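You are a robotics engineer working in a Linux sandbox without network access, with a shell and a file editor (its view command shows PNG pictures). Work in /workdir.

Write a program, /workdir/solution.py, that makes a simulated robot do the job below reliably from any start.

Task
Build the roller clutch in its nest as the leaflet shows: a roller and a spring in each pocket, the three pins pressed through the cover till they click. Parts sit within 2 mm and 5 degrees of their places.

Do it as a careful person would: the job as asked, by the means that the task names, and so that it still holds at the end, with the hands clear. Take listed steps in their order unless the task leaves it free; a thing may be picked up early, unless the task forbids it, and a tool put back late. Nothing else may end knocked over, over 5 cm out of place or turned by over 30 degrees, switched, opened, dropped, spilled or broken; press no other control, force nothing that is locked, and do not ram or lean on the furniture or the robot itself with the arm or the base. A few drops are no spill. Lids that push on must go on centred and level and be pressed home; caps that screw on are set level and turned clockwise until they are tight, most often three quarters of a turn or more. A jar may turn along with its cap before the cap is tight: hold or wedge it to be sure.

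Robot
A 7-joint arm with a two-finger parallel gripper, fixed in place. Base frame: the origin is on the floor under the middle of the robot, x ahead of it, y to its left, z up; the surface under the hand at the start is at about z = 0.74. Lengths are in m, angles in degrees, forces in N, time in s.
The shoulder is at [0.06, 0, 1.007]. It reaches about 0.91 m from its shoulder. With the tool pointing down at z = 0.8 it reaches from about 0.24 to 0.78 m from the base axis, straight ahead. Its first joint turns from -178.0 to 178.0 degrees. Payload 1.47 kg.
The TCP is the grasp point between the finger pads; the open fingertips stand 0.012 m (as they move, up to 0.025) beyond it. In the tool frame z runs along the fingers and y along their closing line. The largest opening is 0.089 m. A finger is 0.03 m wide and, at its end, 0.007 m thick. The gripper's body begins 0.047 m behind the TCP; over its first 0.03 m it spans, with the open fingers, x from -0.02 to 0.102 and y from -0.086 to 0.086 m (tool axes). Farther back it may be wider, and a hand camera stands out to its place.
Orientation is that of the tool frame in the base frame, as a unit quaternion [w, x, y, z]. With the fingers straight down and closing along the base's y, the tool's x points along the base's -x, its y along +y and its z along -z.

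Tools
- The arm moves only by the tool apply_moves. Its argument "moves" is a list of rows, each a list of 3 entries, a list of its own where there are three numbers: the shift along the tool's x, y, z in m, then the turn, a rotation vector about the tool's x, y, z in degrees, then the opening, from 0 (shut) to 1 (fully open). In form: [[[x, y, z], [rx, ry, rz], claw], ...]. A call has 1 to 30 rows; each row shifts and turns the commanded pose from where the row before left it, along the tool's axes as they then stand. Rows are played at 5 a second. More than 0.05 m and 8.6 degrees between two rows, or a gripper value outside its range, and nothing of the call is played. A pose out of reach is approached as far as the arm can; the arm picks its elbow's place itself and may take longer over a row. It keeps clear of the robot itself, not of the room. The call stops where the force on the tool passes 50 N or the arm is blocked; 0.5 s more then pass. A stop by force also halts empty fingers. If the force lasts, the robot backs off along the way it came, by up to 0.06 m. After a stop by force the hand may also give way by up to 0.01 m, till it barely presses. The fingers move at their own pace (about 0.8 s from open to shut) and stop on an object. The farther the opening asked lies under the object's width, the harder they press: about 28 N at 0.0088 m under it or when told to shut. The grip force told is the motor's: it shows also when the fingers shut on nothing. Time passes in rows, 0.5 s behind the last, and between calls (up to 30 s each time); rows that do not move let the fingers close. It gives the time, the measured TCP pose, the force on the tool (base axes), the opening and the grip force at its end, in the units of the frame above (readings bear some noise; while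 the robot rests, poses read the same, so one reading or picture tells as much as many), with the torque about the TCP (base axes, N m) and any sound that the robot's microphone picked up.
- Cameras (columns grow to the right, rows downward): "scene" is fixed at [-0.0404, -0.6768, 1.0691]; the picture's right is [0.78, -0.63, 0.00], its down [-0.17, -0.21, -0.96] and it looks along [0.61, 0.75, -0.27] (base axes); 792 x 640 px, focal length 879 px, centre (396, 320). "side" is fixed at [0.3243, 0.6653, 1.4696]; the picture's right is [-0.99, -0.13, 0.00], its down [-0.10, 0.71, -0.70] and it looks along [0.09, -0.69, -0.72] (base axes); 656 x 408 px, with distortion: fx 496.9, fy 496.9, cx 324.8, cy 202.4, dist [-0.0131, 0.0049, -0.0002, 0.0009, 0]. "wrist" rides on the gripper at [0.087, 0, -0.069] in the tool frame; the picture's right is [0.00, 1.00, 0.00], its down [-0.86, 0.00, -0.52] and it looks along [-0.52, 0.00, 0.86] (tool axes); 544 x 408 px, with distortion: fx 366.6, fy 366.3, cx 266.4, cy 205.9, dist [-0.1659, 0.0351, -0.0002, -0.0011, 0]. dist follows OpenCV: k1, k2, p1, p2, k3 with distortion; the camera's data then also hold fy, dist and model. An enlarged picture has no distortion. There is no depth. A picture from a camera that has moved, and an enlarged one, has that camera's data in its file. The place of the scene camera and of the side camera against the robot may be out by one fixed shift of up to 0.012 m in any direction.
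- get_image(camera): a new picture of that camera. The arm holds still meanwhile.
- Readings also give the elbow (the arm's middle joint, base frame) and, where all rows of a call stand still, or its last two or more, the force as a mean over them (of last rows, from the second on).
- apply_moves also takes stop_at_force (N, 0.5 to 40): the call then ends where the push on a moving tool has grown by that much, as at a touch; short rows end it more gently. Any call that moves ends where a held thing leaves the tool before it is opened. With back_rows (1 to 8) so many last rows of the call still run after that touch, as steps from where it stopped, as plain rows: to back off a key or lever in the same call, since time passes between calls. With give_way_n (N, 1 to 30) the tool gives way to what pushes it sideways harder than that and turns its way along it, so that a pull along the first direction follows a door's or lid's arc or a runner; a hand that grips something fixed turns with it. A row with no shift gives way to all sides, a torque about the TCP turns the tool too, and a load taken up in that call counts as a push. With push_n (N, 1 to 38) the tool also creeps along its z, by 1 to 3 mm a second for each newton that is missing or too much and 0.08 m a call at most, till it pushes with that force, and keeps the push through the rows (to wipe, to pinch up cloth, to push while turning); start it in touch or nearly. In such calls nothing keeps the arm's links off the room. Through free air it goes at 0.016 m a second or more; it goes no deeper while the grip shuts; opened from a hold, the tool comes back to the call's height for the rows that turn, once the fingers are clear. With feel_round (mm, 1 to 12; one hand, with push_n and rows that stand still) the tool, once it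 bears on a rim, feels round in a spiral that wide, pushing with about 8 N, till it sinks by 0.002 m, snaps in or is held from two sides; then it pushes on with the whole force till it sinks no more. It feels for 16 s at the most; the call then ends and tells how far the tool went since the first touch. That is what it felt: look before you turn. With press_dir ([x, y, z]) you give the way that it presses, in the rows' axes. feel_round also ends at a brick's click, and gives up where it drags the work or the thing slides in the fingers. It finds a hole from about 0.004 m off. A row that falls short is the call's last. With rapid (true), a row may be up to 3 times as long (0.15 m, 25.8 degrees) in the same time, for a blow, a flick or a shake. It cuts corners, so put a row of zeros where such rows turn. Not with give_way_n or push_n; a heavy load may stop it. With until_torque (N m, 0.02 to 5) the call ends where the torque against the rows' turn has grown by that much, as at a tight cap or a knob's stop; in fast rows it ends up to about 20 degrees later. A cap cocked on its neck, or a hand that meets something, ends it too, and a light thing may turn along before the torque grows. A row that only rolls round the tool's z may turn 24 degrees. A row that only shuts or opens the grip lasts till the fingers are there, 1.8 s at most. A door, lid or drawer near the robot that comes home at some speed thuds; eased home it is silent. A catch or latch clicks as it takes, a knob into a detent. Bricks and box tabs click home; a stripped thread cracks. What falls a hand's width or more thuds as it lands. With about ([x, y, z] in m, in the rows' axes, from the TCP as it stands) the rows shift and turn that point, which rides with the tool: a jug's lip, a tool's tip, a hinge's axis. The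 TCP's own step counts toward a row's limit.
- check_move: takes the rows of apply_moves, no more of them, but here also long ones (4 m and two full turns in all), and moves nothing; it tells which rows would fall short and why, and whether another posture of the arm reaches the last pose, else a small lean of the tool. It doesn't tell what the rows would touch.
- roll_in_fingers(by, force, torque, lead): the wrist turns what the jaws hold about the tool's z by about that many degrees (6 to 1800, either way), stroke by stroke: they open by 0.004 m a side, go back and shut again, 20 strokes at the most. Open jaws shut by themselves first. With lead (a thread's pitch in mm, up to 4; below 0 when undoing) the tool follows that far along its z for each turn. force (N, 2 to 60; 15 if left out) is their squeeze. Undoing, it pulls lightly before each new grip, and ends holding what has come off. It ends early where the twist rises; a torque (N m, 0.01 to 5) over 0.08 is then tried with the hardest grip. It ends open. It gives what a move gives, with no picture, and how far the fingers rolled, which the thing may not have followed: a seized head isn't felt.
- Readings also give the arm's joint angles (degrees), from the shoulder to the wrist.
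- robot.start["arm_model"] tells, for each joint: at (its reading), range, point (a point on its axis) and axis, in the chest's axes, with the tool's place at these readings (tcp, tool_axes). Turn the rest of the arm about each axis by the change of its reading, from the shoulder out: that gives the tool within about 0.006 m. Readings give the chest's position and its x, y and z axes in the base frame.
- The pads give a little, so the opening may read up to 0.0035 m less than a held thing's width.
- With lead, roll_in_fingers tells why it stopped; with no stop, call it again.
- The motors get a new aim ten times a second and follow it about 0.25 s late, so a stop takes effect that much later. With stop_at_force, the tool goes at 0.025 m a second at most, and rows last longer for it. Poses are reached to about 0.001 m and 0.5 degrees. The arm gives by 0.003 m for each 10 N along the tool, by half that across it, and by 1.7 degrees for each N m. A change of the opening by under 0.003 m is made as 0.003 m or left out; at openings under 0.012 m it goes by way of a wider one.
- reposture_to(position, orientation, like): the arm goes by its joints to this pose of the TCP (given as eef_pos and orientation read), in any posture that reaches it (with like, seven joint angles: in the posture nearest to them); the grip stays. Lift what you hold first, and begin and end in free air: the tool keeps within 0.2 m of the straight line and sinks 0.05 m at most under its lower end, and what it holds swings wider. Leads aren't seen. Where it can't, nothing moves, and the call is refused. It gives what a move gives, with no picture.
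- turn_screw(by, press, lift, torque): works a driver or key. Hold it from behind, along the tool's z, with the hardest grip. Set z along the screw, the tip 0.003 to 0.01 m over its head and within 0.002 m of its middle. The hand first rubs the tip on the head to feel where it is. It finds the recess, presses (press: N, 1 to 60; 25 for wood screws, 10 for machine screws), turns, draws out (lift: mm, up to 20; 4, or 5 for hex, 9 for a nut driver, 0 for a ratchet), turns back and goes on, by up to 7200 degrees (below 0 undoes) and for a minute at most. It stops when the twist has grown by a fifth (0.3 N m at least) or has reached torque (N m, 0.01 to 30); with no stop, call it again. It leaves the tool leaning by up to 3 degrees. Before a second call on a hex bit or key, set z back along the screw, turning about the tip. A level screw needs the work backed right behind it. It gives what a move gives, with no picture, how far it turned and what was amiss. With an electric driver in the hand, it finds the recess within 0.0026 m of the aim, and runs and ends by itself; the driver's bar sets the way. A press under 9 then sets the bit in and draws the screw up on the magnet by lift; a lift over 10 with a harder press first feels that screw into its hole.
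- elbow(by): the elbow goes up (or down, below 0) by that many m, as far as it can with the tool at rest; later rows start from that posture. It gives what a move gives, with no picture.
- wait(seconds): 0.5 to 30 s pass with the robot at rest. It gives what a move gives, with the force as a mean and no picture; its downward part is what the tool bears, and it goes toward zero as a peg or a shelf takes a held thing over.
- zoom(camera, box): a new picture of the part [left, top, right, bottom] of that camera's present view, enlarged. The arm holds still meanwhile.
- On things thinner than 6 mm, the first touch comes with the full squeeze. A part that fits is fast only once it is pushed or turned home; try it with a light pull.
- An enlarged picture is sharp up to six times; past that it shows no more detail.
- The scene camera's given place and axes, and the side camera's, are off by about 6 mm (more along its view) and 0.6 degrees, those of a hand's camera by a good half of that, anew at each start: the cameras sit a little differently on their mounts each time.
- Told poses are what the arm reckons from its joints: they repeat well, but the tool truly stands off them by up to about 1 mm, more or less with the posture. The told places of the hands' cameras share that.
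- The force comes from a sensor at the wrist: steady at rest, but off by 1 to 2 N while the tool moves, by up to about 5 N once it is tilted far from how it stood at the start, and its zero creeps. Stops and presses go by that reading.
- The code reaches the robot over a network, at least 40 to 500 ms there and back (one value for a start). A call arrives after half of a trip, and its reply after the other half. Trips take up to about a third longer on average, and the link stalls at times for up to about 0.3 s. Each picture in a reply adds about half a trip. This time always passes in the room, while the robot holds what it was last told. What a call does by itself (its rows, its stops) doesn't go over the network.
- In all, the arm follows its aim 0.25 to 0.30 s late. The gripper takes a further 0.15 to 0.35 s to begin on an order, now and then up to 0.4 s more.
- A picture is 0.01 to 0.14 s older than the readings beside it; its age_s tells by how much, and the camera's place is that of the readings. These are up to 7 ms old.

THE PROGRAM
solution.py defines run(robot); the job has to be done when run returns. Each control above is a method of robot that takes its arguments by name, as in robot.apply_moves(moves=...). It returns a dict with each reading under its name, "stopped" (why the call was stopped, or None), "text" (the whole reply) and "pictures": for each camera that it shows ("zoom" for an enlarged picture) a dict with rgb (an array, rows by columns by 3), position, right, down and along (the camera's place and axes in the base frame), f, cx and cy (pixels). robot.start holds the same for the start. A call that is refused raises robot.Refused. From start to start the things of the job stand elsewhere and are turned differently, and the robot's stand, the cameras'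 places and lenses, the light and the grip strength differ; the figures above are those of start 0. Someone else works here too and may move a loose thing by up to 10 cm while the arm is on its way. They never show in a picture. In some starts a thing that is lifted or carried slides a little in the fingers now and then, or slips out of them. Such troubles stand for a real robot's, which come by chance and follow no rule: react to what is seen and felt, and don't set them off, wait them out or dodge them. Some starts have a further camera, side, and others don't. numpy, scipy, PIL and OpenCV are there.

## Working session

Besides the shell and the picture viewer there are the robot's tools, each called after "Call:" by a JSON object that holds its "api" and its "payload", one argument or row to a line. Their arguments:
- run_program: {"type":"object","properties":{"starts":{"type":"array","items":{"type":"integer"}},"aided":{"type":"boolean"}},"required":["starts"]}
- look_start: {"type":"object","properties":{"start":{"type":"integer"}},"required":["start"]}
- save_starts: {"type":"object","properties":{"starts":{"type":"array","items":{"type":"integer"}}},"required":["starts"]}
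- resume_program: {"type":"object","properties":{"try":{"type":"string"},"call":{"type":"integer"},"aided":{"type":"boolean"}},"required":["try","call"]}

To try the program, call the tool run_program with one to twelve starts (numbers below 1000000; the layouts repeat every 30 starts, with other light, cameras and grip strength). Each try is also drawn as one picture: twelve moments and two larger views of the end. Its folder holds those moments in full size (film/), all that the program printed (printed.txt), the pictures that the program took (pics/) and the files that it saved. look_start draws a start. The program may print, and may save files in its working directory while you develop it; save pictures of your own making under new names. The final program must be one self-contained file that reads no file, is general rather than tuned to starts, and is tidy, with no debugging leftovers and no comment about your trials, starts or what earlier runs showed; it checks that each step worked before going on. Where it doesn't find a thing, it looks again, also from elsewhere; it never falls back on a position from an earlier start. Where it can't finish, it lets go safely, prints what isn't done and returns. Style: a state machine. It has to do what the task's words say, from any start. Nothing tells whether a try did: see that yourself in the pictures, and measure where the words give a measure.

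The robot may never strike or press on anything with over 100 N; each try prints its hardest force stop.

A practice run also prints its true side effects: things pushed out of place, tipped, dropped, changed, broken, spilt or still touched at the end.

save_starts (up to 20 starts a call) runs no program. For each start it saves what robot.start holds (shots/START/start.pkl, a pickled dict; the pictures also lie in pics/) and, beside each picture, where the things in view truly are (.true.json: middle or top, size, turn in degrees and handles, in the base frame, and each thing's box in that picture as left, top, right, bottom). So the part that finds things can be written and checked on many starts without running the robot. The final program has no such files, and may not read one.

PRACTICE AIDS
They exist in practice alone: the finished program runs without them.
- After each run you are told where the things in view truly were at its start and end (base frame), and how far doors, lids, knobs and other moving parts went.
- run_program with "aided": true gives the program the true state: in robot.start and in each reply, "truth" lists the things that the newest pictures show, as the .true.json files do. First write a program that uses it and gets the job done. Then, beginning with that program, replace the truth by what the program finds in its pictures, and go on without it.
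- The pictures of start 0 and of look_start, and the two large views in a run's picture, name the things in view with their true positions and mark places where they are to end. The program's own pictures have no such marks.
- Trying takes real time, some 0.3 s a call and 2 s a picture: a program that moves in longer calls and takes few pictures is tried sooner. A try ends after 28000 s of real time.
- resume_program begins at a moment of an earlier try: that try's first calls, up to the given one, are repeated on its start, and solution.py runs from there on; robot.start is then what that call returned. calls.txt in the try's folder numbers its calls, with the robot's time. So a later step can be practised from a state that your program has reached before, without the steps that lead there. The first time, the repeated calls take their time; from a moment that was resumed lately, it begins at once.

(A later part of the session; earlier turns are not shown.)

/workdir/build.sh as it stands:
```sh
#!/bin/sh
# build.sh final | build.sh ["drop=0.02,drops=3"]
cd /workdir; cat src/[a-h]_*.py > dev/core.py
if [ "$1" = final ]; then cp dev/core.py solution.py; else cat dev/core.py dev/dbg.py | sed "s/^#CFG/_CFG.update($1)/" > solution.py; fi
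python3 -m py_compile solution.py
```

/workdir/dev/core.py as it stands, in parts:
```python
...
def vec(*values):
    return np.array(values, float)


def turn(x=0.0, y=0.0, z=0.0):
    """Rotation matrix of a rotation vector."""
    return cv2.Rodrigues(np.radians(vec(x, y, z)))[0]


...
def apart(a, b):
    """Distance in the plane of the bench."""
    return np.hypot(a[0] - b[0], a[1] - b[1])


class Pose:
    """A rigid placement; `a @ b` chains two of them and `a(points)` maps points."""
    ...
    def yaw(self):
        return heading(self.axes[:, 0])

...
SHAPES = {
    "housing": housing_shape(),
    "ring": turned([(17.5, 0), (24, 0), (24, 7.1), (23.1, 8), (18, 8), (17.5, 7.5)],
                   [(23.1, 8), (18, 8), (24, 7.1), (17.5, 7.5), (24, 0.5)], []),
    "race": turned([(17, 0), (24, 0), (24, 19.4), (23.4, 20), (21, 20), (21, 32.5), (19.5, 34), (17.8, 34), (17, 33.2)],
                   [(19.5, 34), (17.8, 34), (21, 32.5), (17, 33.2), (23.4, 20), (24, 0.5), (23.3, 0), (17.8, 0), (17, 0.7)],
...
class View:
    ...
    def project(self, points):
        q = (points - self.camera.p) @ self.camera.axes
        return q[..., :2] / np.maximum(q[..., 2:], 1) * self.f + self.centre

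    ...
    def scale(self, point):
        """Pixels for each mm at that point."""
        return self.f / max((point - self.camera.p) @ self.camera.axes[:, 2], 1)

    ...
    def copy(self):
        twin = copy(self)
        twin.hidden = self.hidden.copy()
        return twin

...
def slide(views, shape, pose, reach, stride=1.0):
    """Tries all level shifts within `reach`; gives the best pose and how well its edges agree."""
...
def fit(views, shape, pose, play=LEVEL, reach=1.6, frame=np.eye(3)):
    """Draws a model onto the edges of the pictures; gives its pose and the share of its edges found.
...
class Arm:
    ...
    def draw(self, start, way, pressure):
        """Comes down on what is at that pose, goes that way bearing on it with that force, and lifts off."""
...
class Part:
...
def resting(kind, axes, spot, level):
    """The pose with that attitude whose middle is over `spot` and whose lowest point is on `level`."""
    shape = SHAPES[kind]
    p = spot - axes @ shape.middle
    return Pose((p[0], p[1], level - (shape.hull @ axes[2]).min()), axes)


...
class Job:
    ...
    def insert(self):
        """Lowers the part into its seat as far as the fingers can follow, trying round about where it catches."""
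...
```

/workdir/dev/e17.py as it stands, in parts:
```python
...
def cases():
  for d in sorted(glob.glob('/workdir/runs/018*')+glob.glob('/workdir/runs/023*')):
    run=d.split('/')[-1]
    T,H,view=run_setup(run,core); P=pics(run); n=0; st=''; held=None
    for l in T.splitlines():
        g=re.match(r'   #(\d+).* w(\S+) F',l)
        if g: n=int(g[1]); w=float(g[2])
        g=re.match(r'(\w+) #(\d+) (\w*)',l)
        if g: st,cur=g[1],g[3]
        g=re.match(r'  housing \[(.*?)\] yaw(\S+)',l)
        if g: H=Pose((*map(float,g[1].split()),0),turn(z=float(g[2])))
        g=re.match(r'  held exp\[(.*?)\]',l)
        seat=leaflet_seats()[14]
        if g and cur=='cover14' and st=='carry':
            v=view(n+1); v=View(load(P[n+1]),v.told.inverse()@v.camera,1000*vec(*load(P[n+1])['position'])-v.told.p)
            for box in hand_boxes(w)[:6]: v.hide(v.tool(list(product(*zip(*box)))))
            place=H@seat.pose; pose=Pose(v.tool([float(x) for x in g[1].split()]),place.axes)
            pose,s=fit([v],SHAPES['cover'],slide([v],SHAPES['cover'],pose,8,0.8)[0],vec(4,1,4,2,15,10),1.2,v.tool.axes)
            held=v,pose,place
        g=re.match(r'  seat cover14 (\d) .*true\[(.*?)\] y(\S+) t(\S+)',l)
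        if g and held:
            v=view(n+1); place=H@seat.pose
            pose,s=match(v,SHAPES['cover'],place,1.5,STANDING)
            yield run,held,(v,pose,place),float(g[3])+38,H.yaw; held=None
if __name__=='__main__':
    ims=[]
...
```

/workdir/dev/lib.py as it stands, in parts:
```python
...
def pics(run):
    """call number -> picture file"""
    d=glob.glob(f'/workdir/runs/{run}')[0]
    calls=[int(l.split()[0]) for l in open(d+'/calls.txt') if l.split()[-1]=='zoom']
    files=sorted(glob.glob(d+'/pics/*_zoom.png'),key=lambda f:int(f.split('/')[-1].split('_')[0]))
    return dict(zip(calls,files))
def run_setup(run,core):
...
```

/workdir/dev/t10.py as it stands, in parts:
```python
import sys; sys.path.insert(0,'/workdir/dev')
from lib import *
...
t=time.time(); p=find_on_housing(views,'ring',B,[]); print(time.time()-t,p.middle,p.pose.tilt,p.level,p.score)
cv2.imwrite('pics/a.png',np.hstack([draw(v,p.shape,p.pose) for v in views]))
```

```bash
cd /workdir && cat src/d_arm.py
```

```text
# ---------------------------------------------------------------- the arm and the hand

FULL_OPENING = 89.0
SIDE_STIFFNESS, AXIAL_STIFFNESS = 5.0, 3.3     # N for each mm that the tool is held off its aim
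STILL = [[0, 0, 0], [0, 0, 0]]


class Mishap(Exception):
    """A step did not go as meant; the job looks again and retries."""


def fingertip(width):
    """How far the fingertips stand beyond the TCP at this opening."""
    return np.sqrt(55 ** 2 - (width / 2 - 9) ** 2) - 29.4


def hand_boxes(width):
    """The hand as boxes (low corner, high corner) in the tool frame, the fingers first."""
    half, tip = width / 2, fingertip(width)
    side = [((-15.5, half, tip - 55), (15.5, half + 7, tip)), ((-8.5, half, tip - 55), (8.5, half + 14, tip - 8)),
            ((-18, 0, -77), (18, half + 42, tip - 55))]
    mirrored = [((a[0], -b[1], a[2]), (b[0], -a[1], b[2])) for a, b in side]
    body = [((-20, -45, -77), (102, 45, -47)), ((-42, -52, -150), (105, 52, -77)), ((-55, -55, -290), (55, 55, -150))]
    return [box for pair in zip(side, mirrored) for box in pair] + body


def posture(pose):
    """The distance from shoulder to wrist, and the sizes of the three wrist angles, for a pose with the elbow up."""
    upper_arm, forearm, along = 297.7, 351.2, pose.axes[:, 2]
    ahead = toward(bearing(pose.p)) - 0.7 * UP
    for _ in range(5):
        crank = ahead - (ahead @ along) * along
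        wrist = pose.p - 247 * along - 76 * crank / np.linalg.norm(crank) - SHOULDER
        span = np.linalg.norm(wrist)
        bend = np.arccos(np.clip((span ** 2 + forearm ** 2 - upper_arm ** 2) / (2 * span * forearm), -1, 1))
        slope = np.arcsin(wrist[2] / span) - bend - np.radians(12.75)
        ahead = np.cos(slope) * toward(heading(wrist)) + np.sin(slope) * UP
    hinge = np.cross(ahead, along) / np.linalg.norm(np.cross(ahead, along))
    cosines = vec(hinge @ toward(heading(wrist) + 90), ahead @ along, -hinge @ pose.axes[:, 1])
    return span, *np.degrees(np.arccos(np.clip(cosines, -1, 1)))


def strain(pose):
    """0 where the arm gets there with its joints bent and clear of their stops, a few more near full stretch, else infinite."""
    span, fifth, sixth, seventh = posture(pose)
    possible = 215 < span < 646 and fifth < 110 and sixth > 14 and seventh < 130 + 0.4 * (180 - pose.tilt)
    return max(span - 632, 0) / 4 if possible else np.inf


def within_reach(pose):
    return strain(pose) == 0


def drawn_in(pose):
    """A pose near that one from which the arm can swing and twist freely."""
    yaw, pitch, _ = tool_angles(pose)
    radius = np.clip(apart(pose.p, SHOULDER), 340, 540)
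    return tool_pose(around_shoulder(radius, bearing(pose.p), pose.p[2]), yaw, np.clip(pitch, -10, 3))


class Arm:
    """Moves the tool to poses in the bench's frame and keeps track of what was commanded."""

    def __init__(self, robot):
        self.robot, self.reply = robot, robot.start
        self.origin = ROUGH_BENCH
        self.clicks = 0
        self.aim = self.pose
        self.twist = -robot.start["joint angles"][6]
        self.opening, self.gripped = FULL_OPENING, 0.0
        self.mount_error = Pose()

    @property
    def pose(self):
        w, x, y, z = self.reply["orientation"]
        return Pose(1000 * vec(*self.reply["eef_pos"]) - self.origin, Rotation.from_quat([x, y, z, w]).as_matrix())

    @property
    def width(self):
        return 1000 * self.reply["grip_width"]

    @property
    def force(self):
        return vec(*self.reply.get("mean force", self.reply["ft_force"]))

    def resume(self):
        """Takes the pose that the arm stands in as the one to go on from."""
        self.aim, self.twist = self.pose, -self.reply["joint angles"][6]

    def play(self, steps, **options):
        """Plays rows; tells whether all of them ran."""
        claw = float(np.clip(self.opening / FULL_OPENING, 0, 1))
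        for first in range(0, len(steps), 30):
            self.reply = self.robot.apply_moves(moves=[[*step, claw] for step in steps[first:first + 30]], **options)
            self.clicks += any(sound in str(self.reply.get("heard")) for sound in ("snap", "click"))
            slipped = self.gripped and (self.width < self.gripped - 4 or "left the tool" in (self.reply["stopped"] or ""))
            if slipped or self.reply["stopped"] or "out of reach" in self.reply["text"]:
                self.resume()
                if slipped:
                    self.gripped = 0.0
                    raise Mishap("the part slipped out of the fingers")
                return False
        return True

    def way(self, start, goal, stride, swing):
        """Poses along an arc round the shoulder that never take the last joint through its stops."""
        def coordinates(pose):
            yaw, pitch, roll = tool_angles(pose)
            return vec(apart(pose.p, SHOULDER), bearing(pose.p), pose.p[2], wrap(yaw - bearing(pose.p)), pitch, roll)

        first, last = coordinates(start), coordinates(goal)
        if start is self.aim:
            first[3] = self.twist + wrap(first[3] - self.twist)
        way = last - first
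        length = np.linalg.norm([way[0], np.radians(way[1]) * max(first[0], last[0]), way[2]])
        count = int(max(length / stride, (np.hypot(way[1] + way[3], way[4]) + abs(way[5])) / swing)) + 1
        return [tool_pose(around_shoulder(radius, angle, z), angle + twist, pitch, roll)
                for radius, angle, z, twist, pitch, roll in np.linspace(first, last, count + 1)[1:]]

    def steps_to(self, goal, stride, swing):
        """The rows to a pose, rounded as the robot rounds them."""
        steps = []
        for pose in self.way(self.aim, goal, stride, swing):
            change = self.aim.inverse() @ pose
            shift = np.round(change.p, 1)
            spin = np.round(Rotation.from_matrix(change.axes).as_rotvec(degrees=True), 1)
            self.aim = self.aim @ Pose(shift, turn(*spin))
            steps.append([(shift / 1000).tolist(), spin.tolist()])
        self.twist = wrap(goal.yaw - bearing(goal.p))
        return steps

    def move(self, *goals, brisk=False, settle=2):
        """Goes through free air by way of these poses."""
        steps = []
        for goal in goals:
            if np.linalg.norm(goal.p - self.aim.p) > 0.2 or np.abs(goal.axes - self.aim.axes).max() > 0.003:
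                steps += self.steps_to(goal, *((80, 20) if brisk else (40, 8))) + [STILL]
        if self.play(steps + [STILL] * (settle - 1), rapid=brisk):
            drift = self.pose.p - self.aim.p
            self.aim = self.aim.shifted(drift - 0.6 * np.clip(drift, -0.8, 0.8))
            return
        if self.reply["stopped"]:
            raise Mishap(f"the move ended early ({self.reply['stopped']})")
        if np.linalg.norm(goals[-1].p - self.aim.p) > 4 or np.abs(goals[-1].axes - self.aim.axes).max() > 0.05:
            raise Mishap("the arm fell short")

    def feel(self, *goals, force, stride=2.0):
        """Goes gently by way of these poses; tells whether it got there without meeting that force."""
        return self.play([step for goal in goals for step in self.steps_to(goal, stride, 2)] + [STILL], stop_at_force=force)

    def draw(self, start, way, pressure):
        """Comes down on what is at that pose, goes that way bearing on it with that force, and lifts off."""
        if self.feel(start.shifted(4 * UP), force=4, stride=3.0):
            self.feel(start.shifted(-3 * UP), force=2, stride=0.5)
            start = start.shifted((self.pose.p[2] - start.p[2] - pressure / AXIAL_STIFFNESS) * UP)
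            self.move(start)
            self.feel(start.shifted(way), force=7, stride=0.6)
        self.move(self.aim.shifted(26 * UP), settle=1)

    def give_way(self, unloaded, down=0.0):
        """One short step that yields to the sideways load and goes so far down."""
        sideways = np.clip((self.force - unloaded) * (1, 1, 0) / SIDE_STIFFNESS, -0.6, 0.6)
        self.play(self.steps_to(self.aim.shifted(sideways - down * UP), 5, 5) + [STILL] * 2)

    def work_down(self, height, unloaded, force):
        """Pushes down to a height with up to that force, letting chamfers guide the tool."""
        while self.pose.p[2] > height and (self.force - unloaded)[2] < force and self.aim.p[2] > height - force:
            self.give_way(unloaded, 1.0 + force / 30)

    def relax(self, unloaded):
        """Sheds a sideways load, which would fling the held part as the fingers open."""
        for _ in range(4):
            if apart(self.force, unloaded) > 1.1:
                self.give_way(unloaded)

    def grip(self, opening):
        self.opening, self.gripped = opening, 0.0
        self.play([STILL] * 3)

    def rise(self, height):
        if self.aim.p[2] < height - 1:
            self.play(self.steps_to(self.aim.shifted((height - self.aim.p[2]) * UP), 30, 8))

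    def raise_elbow(self):
        """Brings the elbow back up where it has drifted sideways, which uses up the last joint's range."""
        elbow = 1000 * vec(*self.reply["elbow"]) - self.origin - SHOULDER
        if abs(elbow @ toward(bearing(self.aim.p) + 90)) > 110:
            self.reply = self.robot.elbow(by=0.3)
            self.resume()

    def unwind(self):
        """Takes the arm to its plain posture, high over the bench, where its joints have wound up."""
        joints = self.reply["joint angles"]
        if max(abs(joints[2]), abs(joints[4])) > 70:
            self.rise(270)
            angle = float(np.clip(bearing(self.aim.p), -30, 30))
            goal = tool_pose(around_shoulder(400, angle, 280), angle)
            x, y, z, w = Rotation.from_matrix(goal.axes).as_quat().tolist()
            self.reply = self.robot.reposture_to(position=((goal.p + self.origin) / 1000).tolist(), orientation=[w, x, y, z],
                                                 like=[angle, -25, 0, 135, 0, 70, 0])
            self.resume()
        self.raise_elbow()

    def zoom(self, box):
        reply = self.robot.zoom(camera="wrist", box=[int(round(edge)) for edge in box])
        view = View(reply["pictures"]["zoom"], self.mount_error, self.origin)
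        for box in hand_boxes(self.width)[:6]:
            view.hide(view.tool(list(product(*zip(*box)))))
        return view

    def look_at(self, point, span):
        """A picture that shows `span` mm to each side of a point."""
        q = (self.pose @ MOUNT @ self.mount_error).inverse()(point)
        slant = q[:2] / q[2]
        pixel = vec(266.4, 205.9) + 366.6 * slant * (1 - 0.166 * slant @ slant)
        half = np.clip(366.6 * span / q[2], 34, 204) * vec(4 / 3, 1)
        centre = np.clip(pixel, half, vec(544, 408) - half)
        return self.zoom([*(centre - half), *(centre + half)])


def camera_over(point, yaw, pitch):
    """The tool pose that puts the camera at that point."""
    return tool_pose(point, yaw, pitch) @ Pose(-MOUNT.p)
```

```bash
cd /workdir && ./build.sh final >/dev/null && cp dev/final_v10.py solution.py && for s in 301 305 309 314 319 323 326 328; do echo "== $s"; grep -E "^search_housing|MISSED (ring|race)" runs/036_start$s/log.txt | cut -c1-70 | tr '\n' ';' | cut -c1-900; echo; done
cat > dev/t13.py <<'EOF'
import sys,re; sys.path.insert(0,'/workdir/dev')
from lib import *
import core,time
from core import *
CASES=[(301,214,'ring'),(301,281,'ring'),(305,211,'race'),(309,145,'ring'),(309,322,'ring'),(314,142,'ring'),(319,298,'ring'),(323,144,'ring'),(326,145,'ring'),(328,145,'ring'),(328,232,'ring')]
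def get(s,n):
    T,H,view=run_setup(f'036_start{s}',core); P=pics(f'036_start{s}')
    ks=[k for k in sorted(P) if k>n][:3]
    hs=re.findall(r'housing \[(.*?)\] yaw(\S+)',T[:T.index(f'search_housing #{n} ')])
    if hs: H=Pose([*map(float,hs[-1][0].split()),0],turn(z=float(hs[-1][1])))
    return H,[view(k) for k in ks]
if __name__=='__main__':
    rows=[]
    for s,n,kind in CASES:
        H,vs=get(s,n)
        ims=[]
        for v in vs:
            c=v.project(H((0,0,40))); r=int(42*v.scale(H((0,0,40))))
            ims.append(cv2.resize(cv2.getRectSubPix(v.rgb[...,::-1].copy(),(2*r,2*r),tuple(c)),(250,250)))
        rows.append(np.hstack(ims))
    rows.append(0*rows[0])
    cv2.imwrite('pics/a.png',np.hstack([np.vstack(rows[:6]),np.vstack(rows[6:12])]))
EOF
python3 dev/t13.py
```

```text
== 301
search_housing #146 ring0;search_housing #214 ring0;search_housing #281 ring0;  MISSED ring [568. 112.  34.] r7 y71.0 t61;search_housing #337 ring0;  MISSED ring [568. 112.  34.] r7 y71.0 t61;search_housing #404 ring0;  MISSED ring [568. 112.  34.] r7 y71.0 t61;search_housing #459 ring0;  MISSED ring [568. 112.  34.] r7 y71.0 t61;search_housing #526 ring0;  MISSED ring [568. 112.  34.] r7 y71.0 t61;search_housing #582 ring0;  MISSED ring [568. 112.  34.] r7 y71.0 t61;

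== 305
search_housing #142 ring0;search_housing #211 race1;  MISSED race [568. 169.  45.] r1 y3.0 t90;search_housing #288 race1;  MISSED race [568. 169.  45.] r1 y3.0 t90;search_housing #343 race1;  MISSED race [568. 169.  45.] r1 y3.0 t90;search_housing #410 race1;  MISSED race [568. 169.  45.] r1 y3.0 t90;search_housing #462 race1;  MISSED race [568. 169.  45.] r1 y3.0 t90;search_housing #529 race1;  MISSED race [568. 169.  45.] r1 y3.0 t90;search_housing #589 race1;  MISSED race [568. 169.  45.] r1 y3.0 t90;search_housing #665 race1;  MISSED race [568. 169.  45.] r1 y3.0 t90;search_housing #720 race1;  MISSED race [568. 169.  45.] r1 y3.0 t90;

== 309
search_housing #145 ring0;search_housing #227 ring0;search_housing #322 ring0;  MISSED ring [627. 116.  35.] r9 y57.0 t115;search_housing #377 ring0;  MISSED ring [627. 116.  35.] r9 y57.0 t115;search_housing #449 ring0;  MISSED ring [627. 116.  35.] r9 y57.0 t115;search_housing #504 ring0;  MISSED ring [627. 116.  35.] r9 y57.0 t115;search_housing #572 ring0;search_housing #632 ring0;  MISSED ring [627. 116.  35.] r9 y57.0 t115;search_housing #699 ring0;  MISSED ring [627. 116.  35.] r9 y57.0 t115;

== 314
search_housing #142 ring0;  MISSED ring [559. 165.  35.] r9 y-37.0 t68;search_housing #198 ring0;  MISSED ring [559. 165.  35.] r9 y-37.0 t68;search_housing #269 ring0;  MISSED ring [559. 165.  35.] r9 y-37.0 t68;search_housing #324 ring0;  MISSED ring [559. 165.  35.] r9 y-37.0 t68;search_housing #392 ring0;  MISSED ring [559. 165.  35.] r9 y-37.0 t68;search_housing #444 ring0;  MISSED ring [559. 165.  35.] r9 y-37.0 t68;search_housing #511 ring0;  MISSED ring [559. 165.  35.] r9 y-37.0 t68;

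== 319
search_housing #149 ring0;search_housing #218 ring0;search_housing #298 ring0;  MISSED ring [664.  17.  36.] r5 y114.0 t90;search_housing #368 ring0;  MISSED ring [663.  17.  36.] r6 y114.0 t90;search_housing #440 ring0;  MISSED ring [663.  17.  36.] r6 y114.0 t90;search_housing #499 ring0;  MISSED ring [663.  17.  36.] r6 y114.0 t90;search_housing #566 ring0;  MISSED ring [663.  17.  36.] r6 y114.0 t90;search_housing #640 ring0;  MISSED ring [663.  18.  36.] r5 y114.0 t90;search_housing #707 ring0;  MISSED ring [663.  18.  36.] r5 y114.0 t90;search_housing #767 ring0;  MISSED ring [663.  18.  36.] r5 y114.0 t90;search_housing #834 ring0;  MISSED ring [663.  18.  36.] r5 y114.0 t90;search_housing #906 ring0;search_housing #1003 ring0;search_housing #1093 race1;  MISSED race [668.  20.  48.] r0 y-32.0 t48;search_housing #1169 race1;  MISSED race [668.  20.  48.] r0 y-32.0 t48;search_housi

== 323
search_housing #144 ring0;search_housing #215 ring0;search_housing #282 ring0;search_housing #353 ring0;search_housing #420 ring0;search_housing #481 ring0;search_housing #556 ring0;search_housing #611 ring0;search_housing #686 ring0;search_housing #741 ring0;search_housing #808 ring0;search_housing #871 ring0;

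== 326
search_housing #145 ring0;search_housing #217 ring0;search_housing #289 ring0;search_housing #356 ring0;search_housing #428 ring0;search_housing #491 ring0;search_housing #559 ring0;search_housing #625 ring0;search_housing #692 ring0;search_housing #761 ring0;search_housing #828 ring0;search_housing #892 ring0;search_housing #963 ring0;

== 328
search_housing #145 ring0;search_housing #232 ring0;search_housing #311 ring0;search_housing #378 ring0;search_housing #450 ring0;search_housing #509 ring0;search_housing #576 ring0;search_housing #635 ring0;search_housing #714 ring0;search_housing #801 ring0;search_housing #903 race1;  MISSED race [619. 120.  48.] r0 y27.0 t59;search_housing #958 race1;  MISSED race [619. 120.  48.] r0 y27.0 t59;search_housing #1033 race1;  MISSED race [619. 120.  48.] r0 y27.0 t59;search_housing #1100 race1;  MISSED race [619. 120.  48.] r0 y27.0 t59;search_housing #1167 race1;  MISSED race [619. 120.  48.] r0 y27.0 t59;search_housing #1231 race1;  MISSED race [619. 120.  48.] r0 y27.0 t59;search_housing #1307 race1;  MISSED race [619. 120.  48.] r0 y27.0 t59;search_housing #1362 race1;  MISSED race [619. 120.  48.] r0 y27.0 t59;search_housing #1439 race1;  MISSED race [619. 120.  48.] r0 y27.0 t59;sea
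```

View /workdir/pics/a.png

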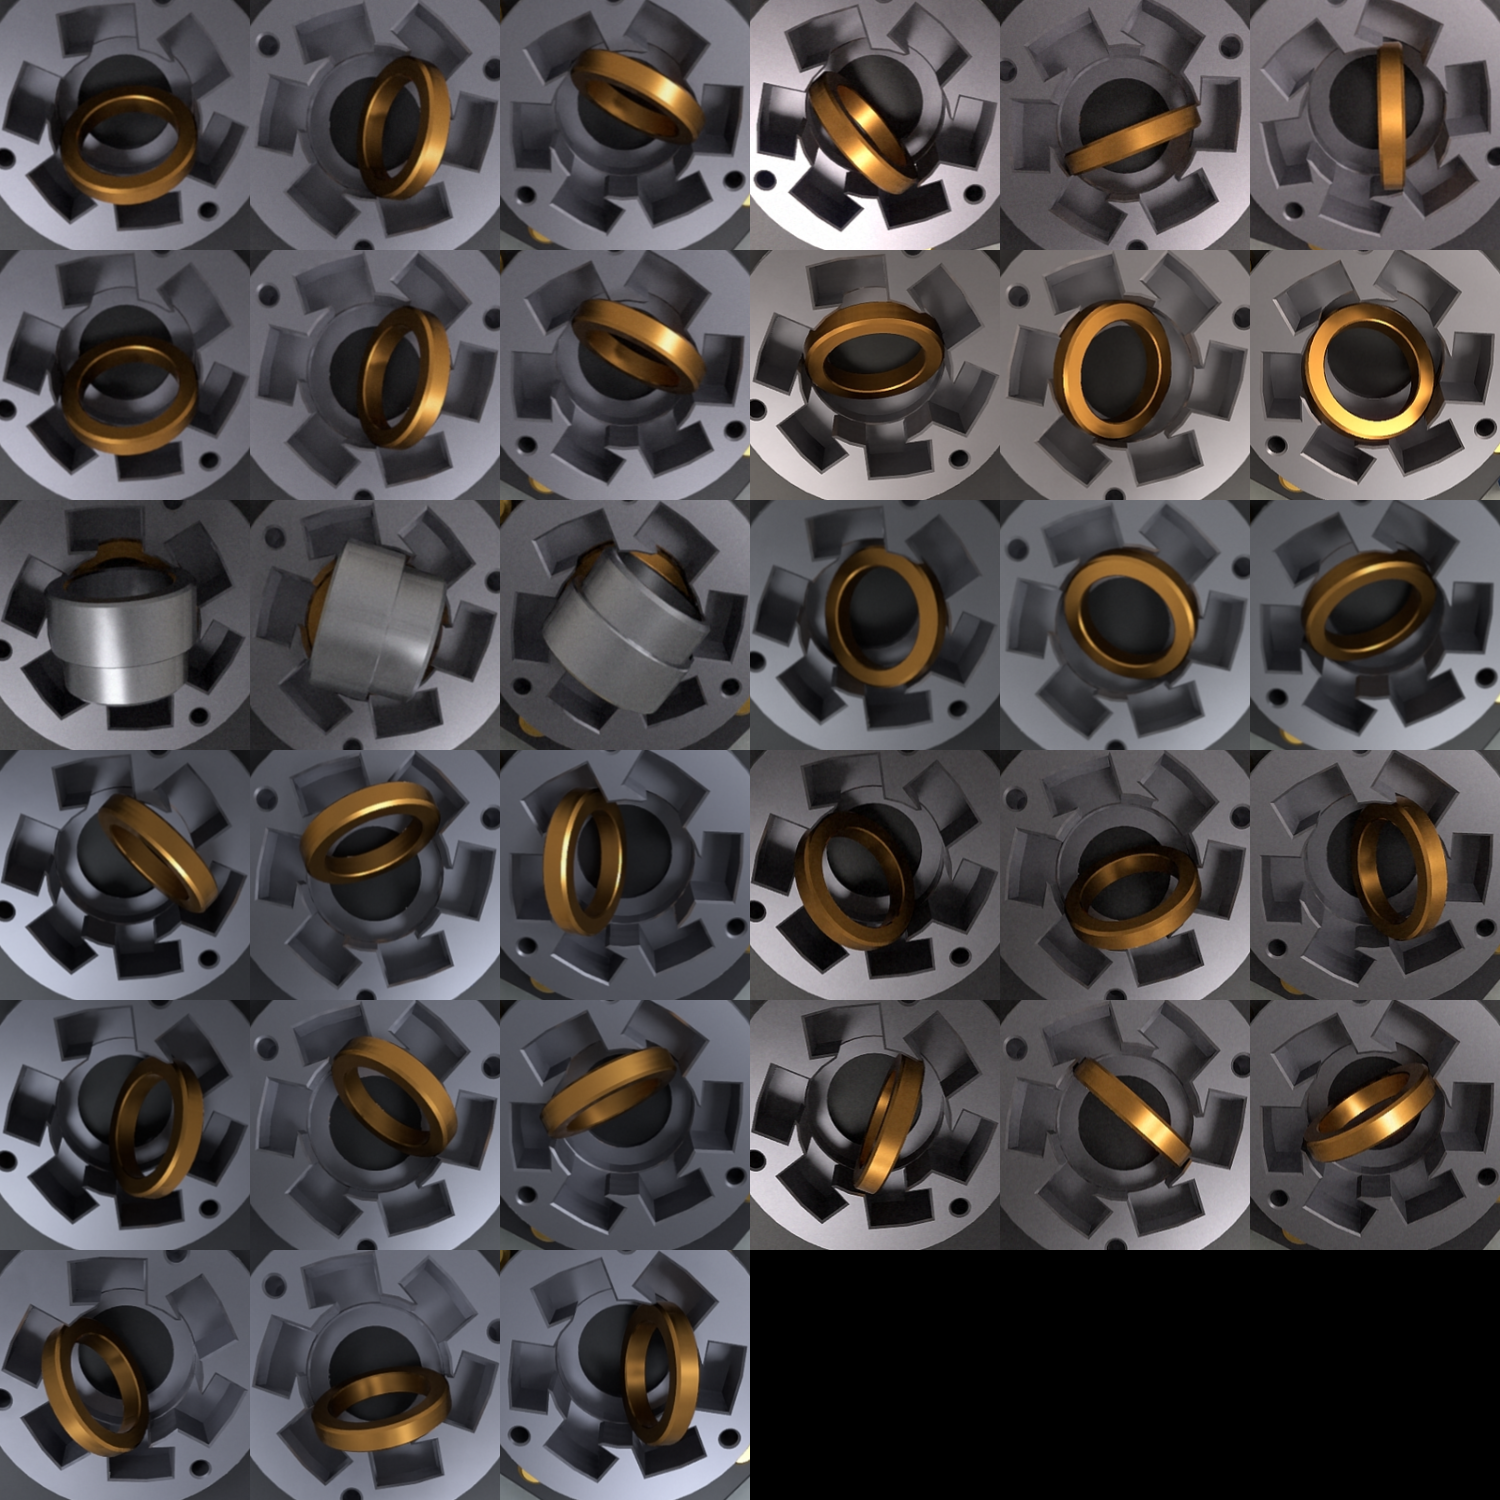

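```bash
cd /workdir && cat > dev/t14.py <<'EOF'
import sys,re; sys.path.insert(0,'/workdir/dev')
from t13 import *
CASES+= [(319,1093,'race'),(328,903,'race'),(305,142,'race'),(305,142,'ring'),(301,146,'ring'),(319,149,'ring'),(319,149,'race')]
def find_in_bore(views, kind, housing):
    shape, levels, tilts = SHAPES[kind], {"ring": (12,), "race": (21,)}[kind], range(40, 141, 10)
    starts = [resting(kind, turn(z=yaw) @ turn(y=tilt), housing.p, level) for yaw, tilt, level in product(range(0, 360, 10), tilts, levels) if kind=='race' or tilt<=90]
    ranked = sorted((slide(views, shape, start, 12 if kind=='ring' else 4.5, 1.5) for start in starts), key=lambda trial: -trial[1])[:10]
    out=[]
    for pose,_ in ranked:
        pose=fit(views, shape, pose, vec(5,5,1,15,15,20), 2.0)[0]
        out.append(Part(kind,*fit(views, shape, pose, vec(5,5,1,15,15,20), 0.8)))
    return max(out,key=lambda p:p.score)
rows=[]
for s,n,kind in CASES:
    H,vs=get(s,n); t=time.time()
    p=find_in_bore(vs,kind,H)
    print(s,n,kind,np.round(p.middle,1),'r%.0f'%apart(p.middle,H.p),'t%.0f lev%.1f s%.2f'%(p.pose.tilt,p.level,p.score),'%.1fs'%(time.time()-t),flush=True)
    ims=[]
    for v in vs:
        c=v.project(H((0,0,40))); r=int(42*v.scale(H((0,0,40))))
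        ims.append(cv2.resize(cv2.getRectSubPix(draw(v,p.shape,p.pose),(2*r,2*r),tuple(c)),(200,200)))
    rows.append(np.hstack(ims))
cv2.imwrite('pics/a.png',np.hstack([np.vstack(rows[i:i+6]) for i in (0,6,12)]))
EOF
python3 dev/t14.py
```

```text
301 214 ring [568.6 111.3  34.6] r8 t61 lev11.7 s0.58 2.3s
301 281 ring [568.7 111.2  34.6] r8 t61 lev11.6 s0.61 2.1s
305 211 race [568.2 168.   44.5] r2 t90 lev20.5 s0.44 2.3s
309 145 ring [630.5 123.4  36.9] r12 t67 lev13.2 s0.60 1.9s
309 322 ring [627.5 115.   34.4] r10 t65 lev10.9 s0.67 2.2s
314 142 ring [557.6 164.1  36. ] r11 t68 lev12.3 s0.67 2.1s
319 298 ring [663.4  16.8  35.3] r6 t90 lev11.3 s0.58 1.9s
323 144 ring [568.3 123.1  29.4] r3 t40 lev11.0 s0.71 2.0s
326 145 ring [620.4 118.8  30.4] r3 t40 lev12.0 s0.60 1.9s
328 145 ring [612.9 116.1  34.1] r7 t57 lev11.8 s0.65 2.0s
328 232 ring [623.  117.6  37.6] r4 t90 lev13.6 s0.55 2.0s
319 1093 race [667.5  19.7  48. ] r0 t48 lev18.8 s0.57 2.1s
328 903 race [619.8 120.6  48.3] r1 t59 lev19.0 s0.53 2.1s
305 142 race [573.9 166.2  49.2] r6 t40 lev20.7 s0.24 1.3s
305 142 ring [568.4 169.3  29.9] r0 t38 lev12.1 s0.27 0.9s
301 146 ring [580.6 125.5  36. ] r14 t89 lev11.9 s0.17 2.0s
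319 149 ring [663.    4.5  35. ] r16 t89 lev10.9 s0.25 1.9s
319 149 race [670.1  15.3  46.5] r5 t129 lev20.4 s0.14 2.0s
```

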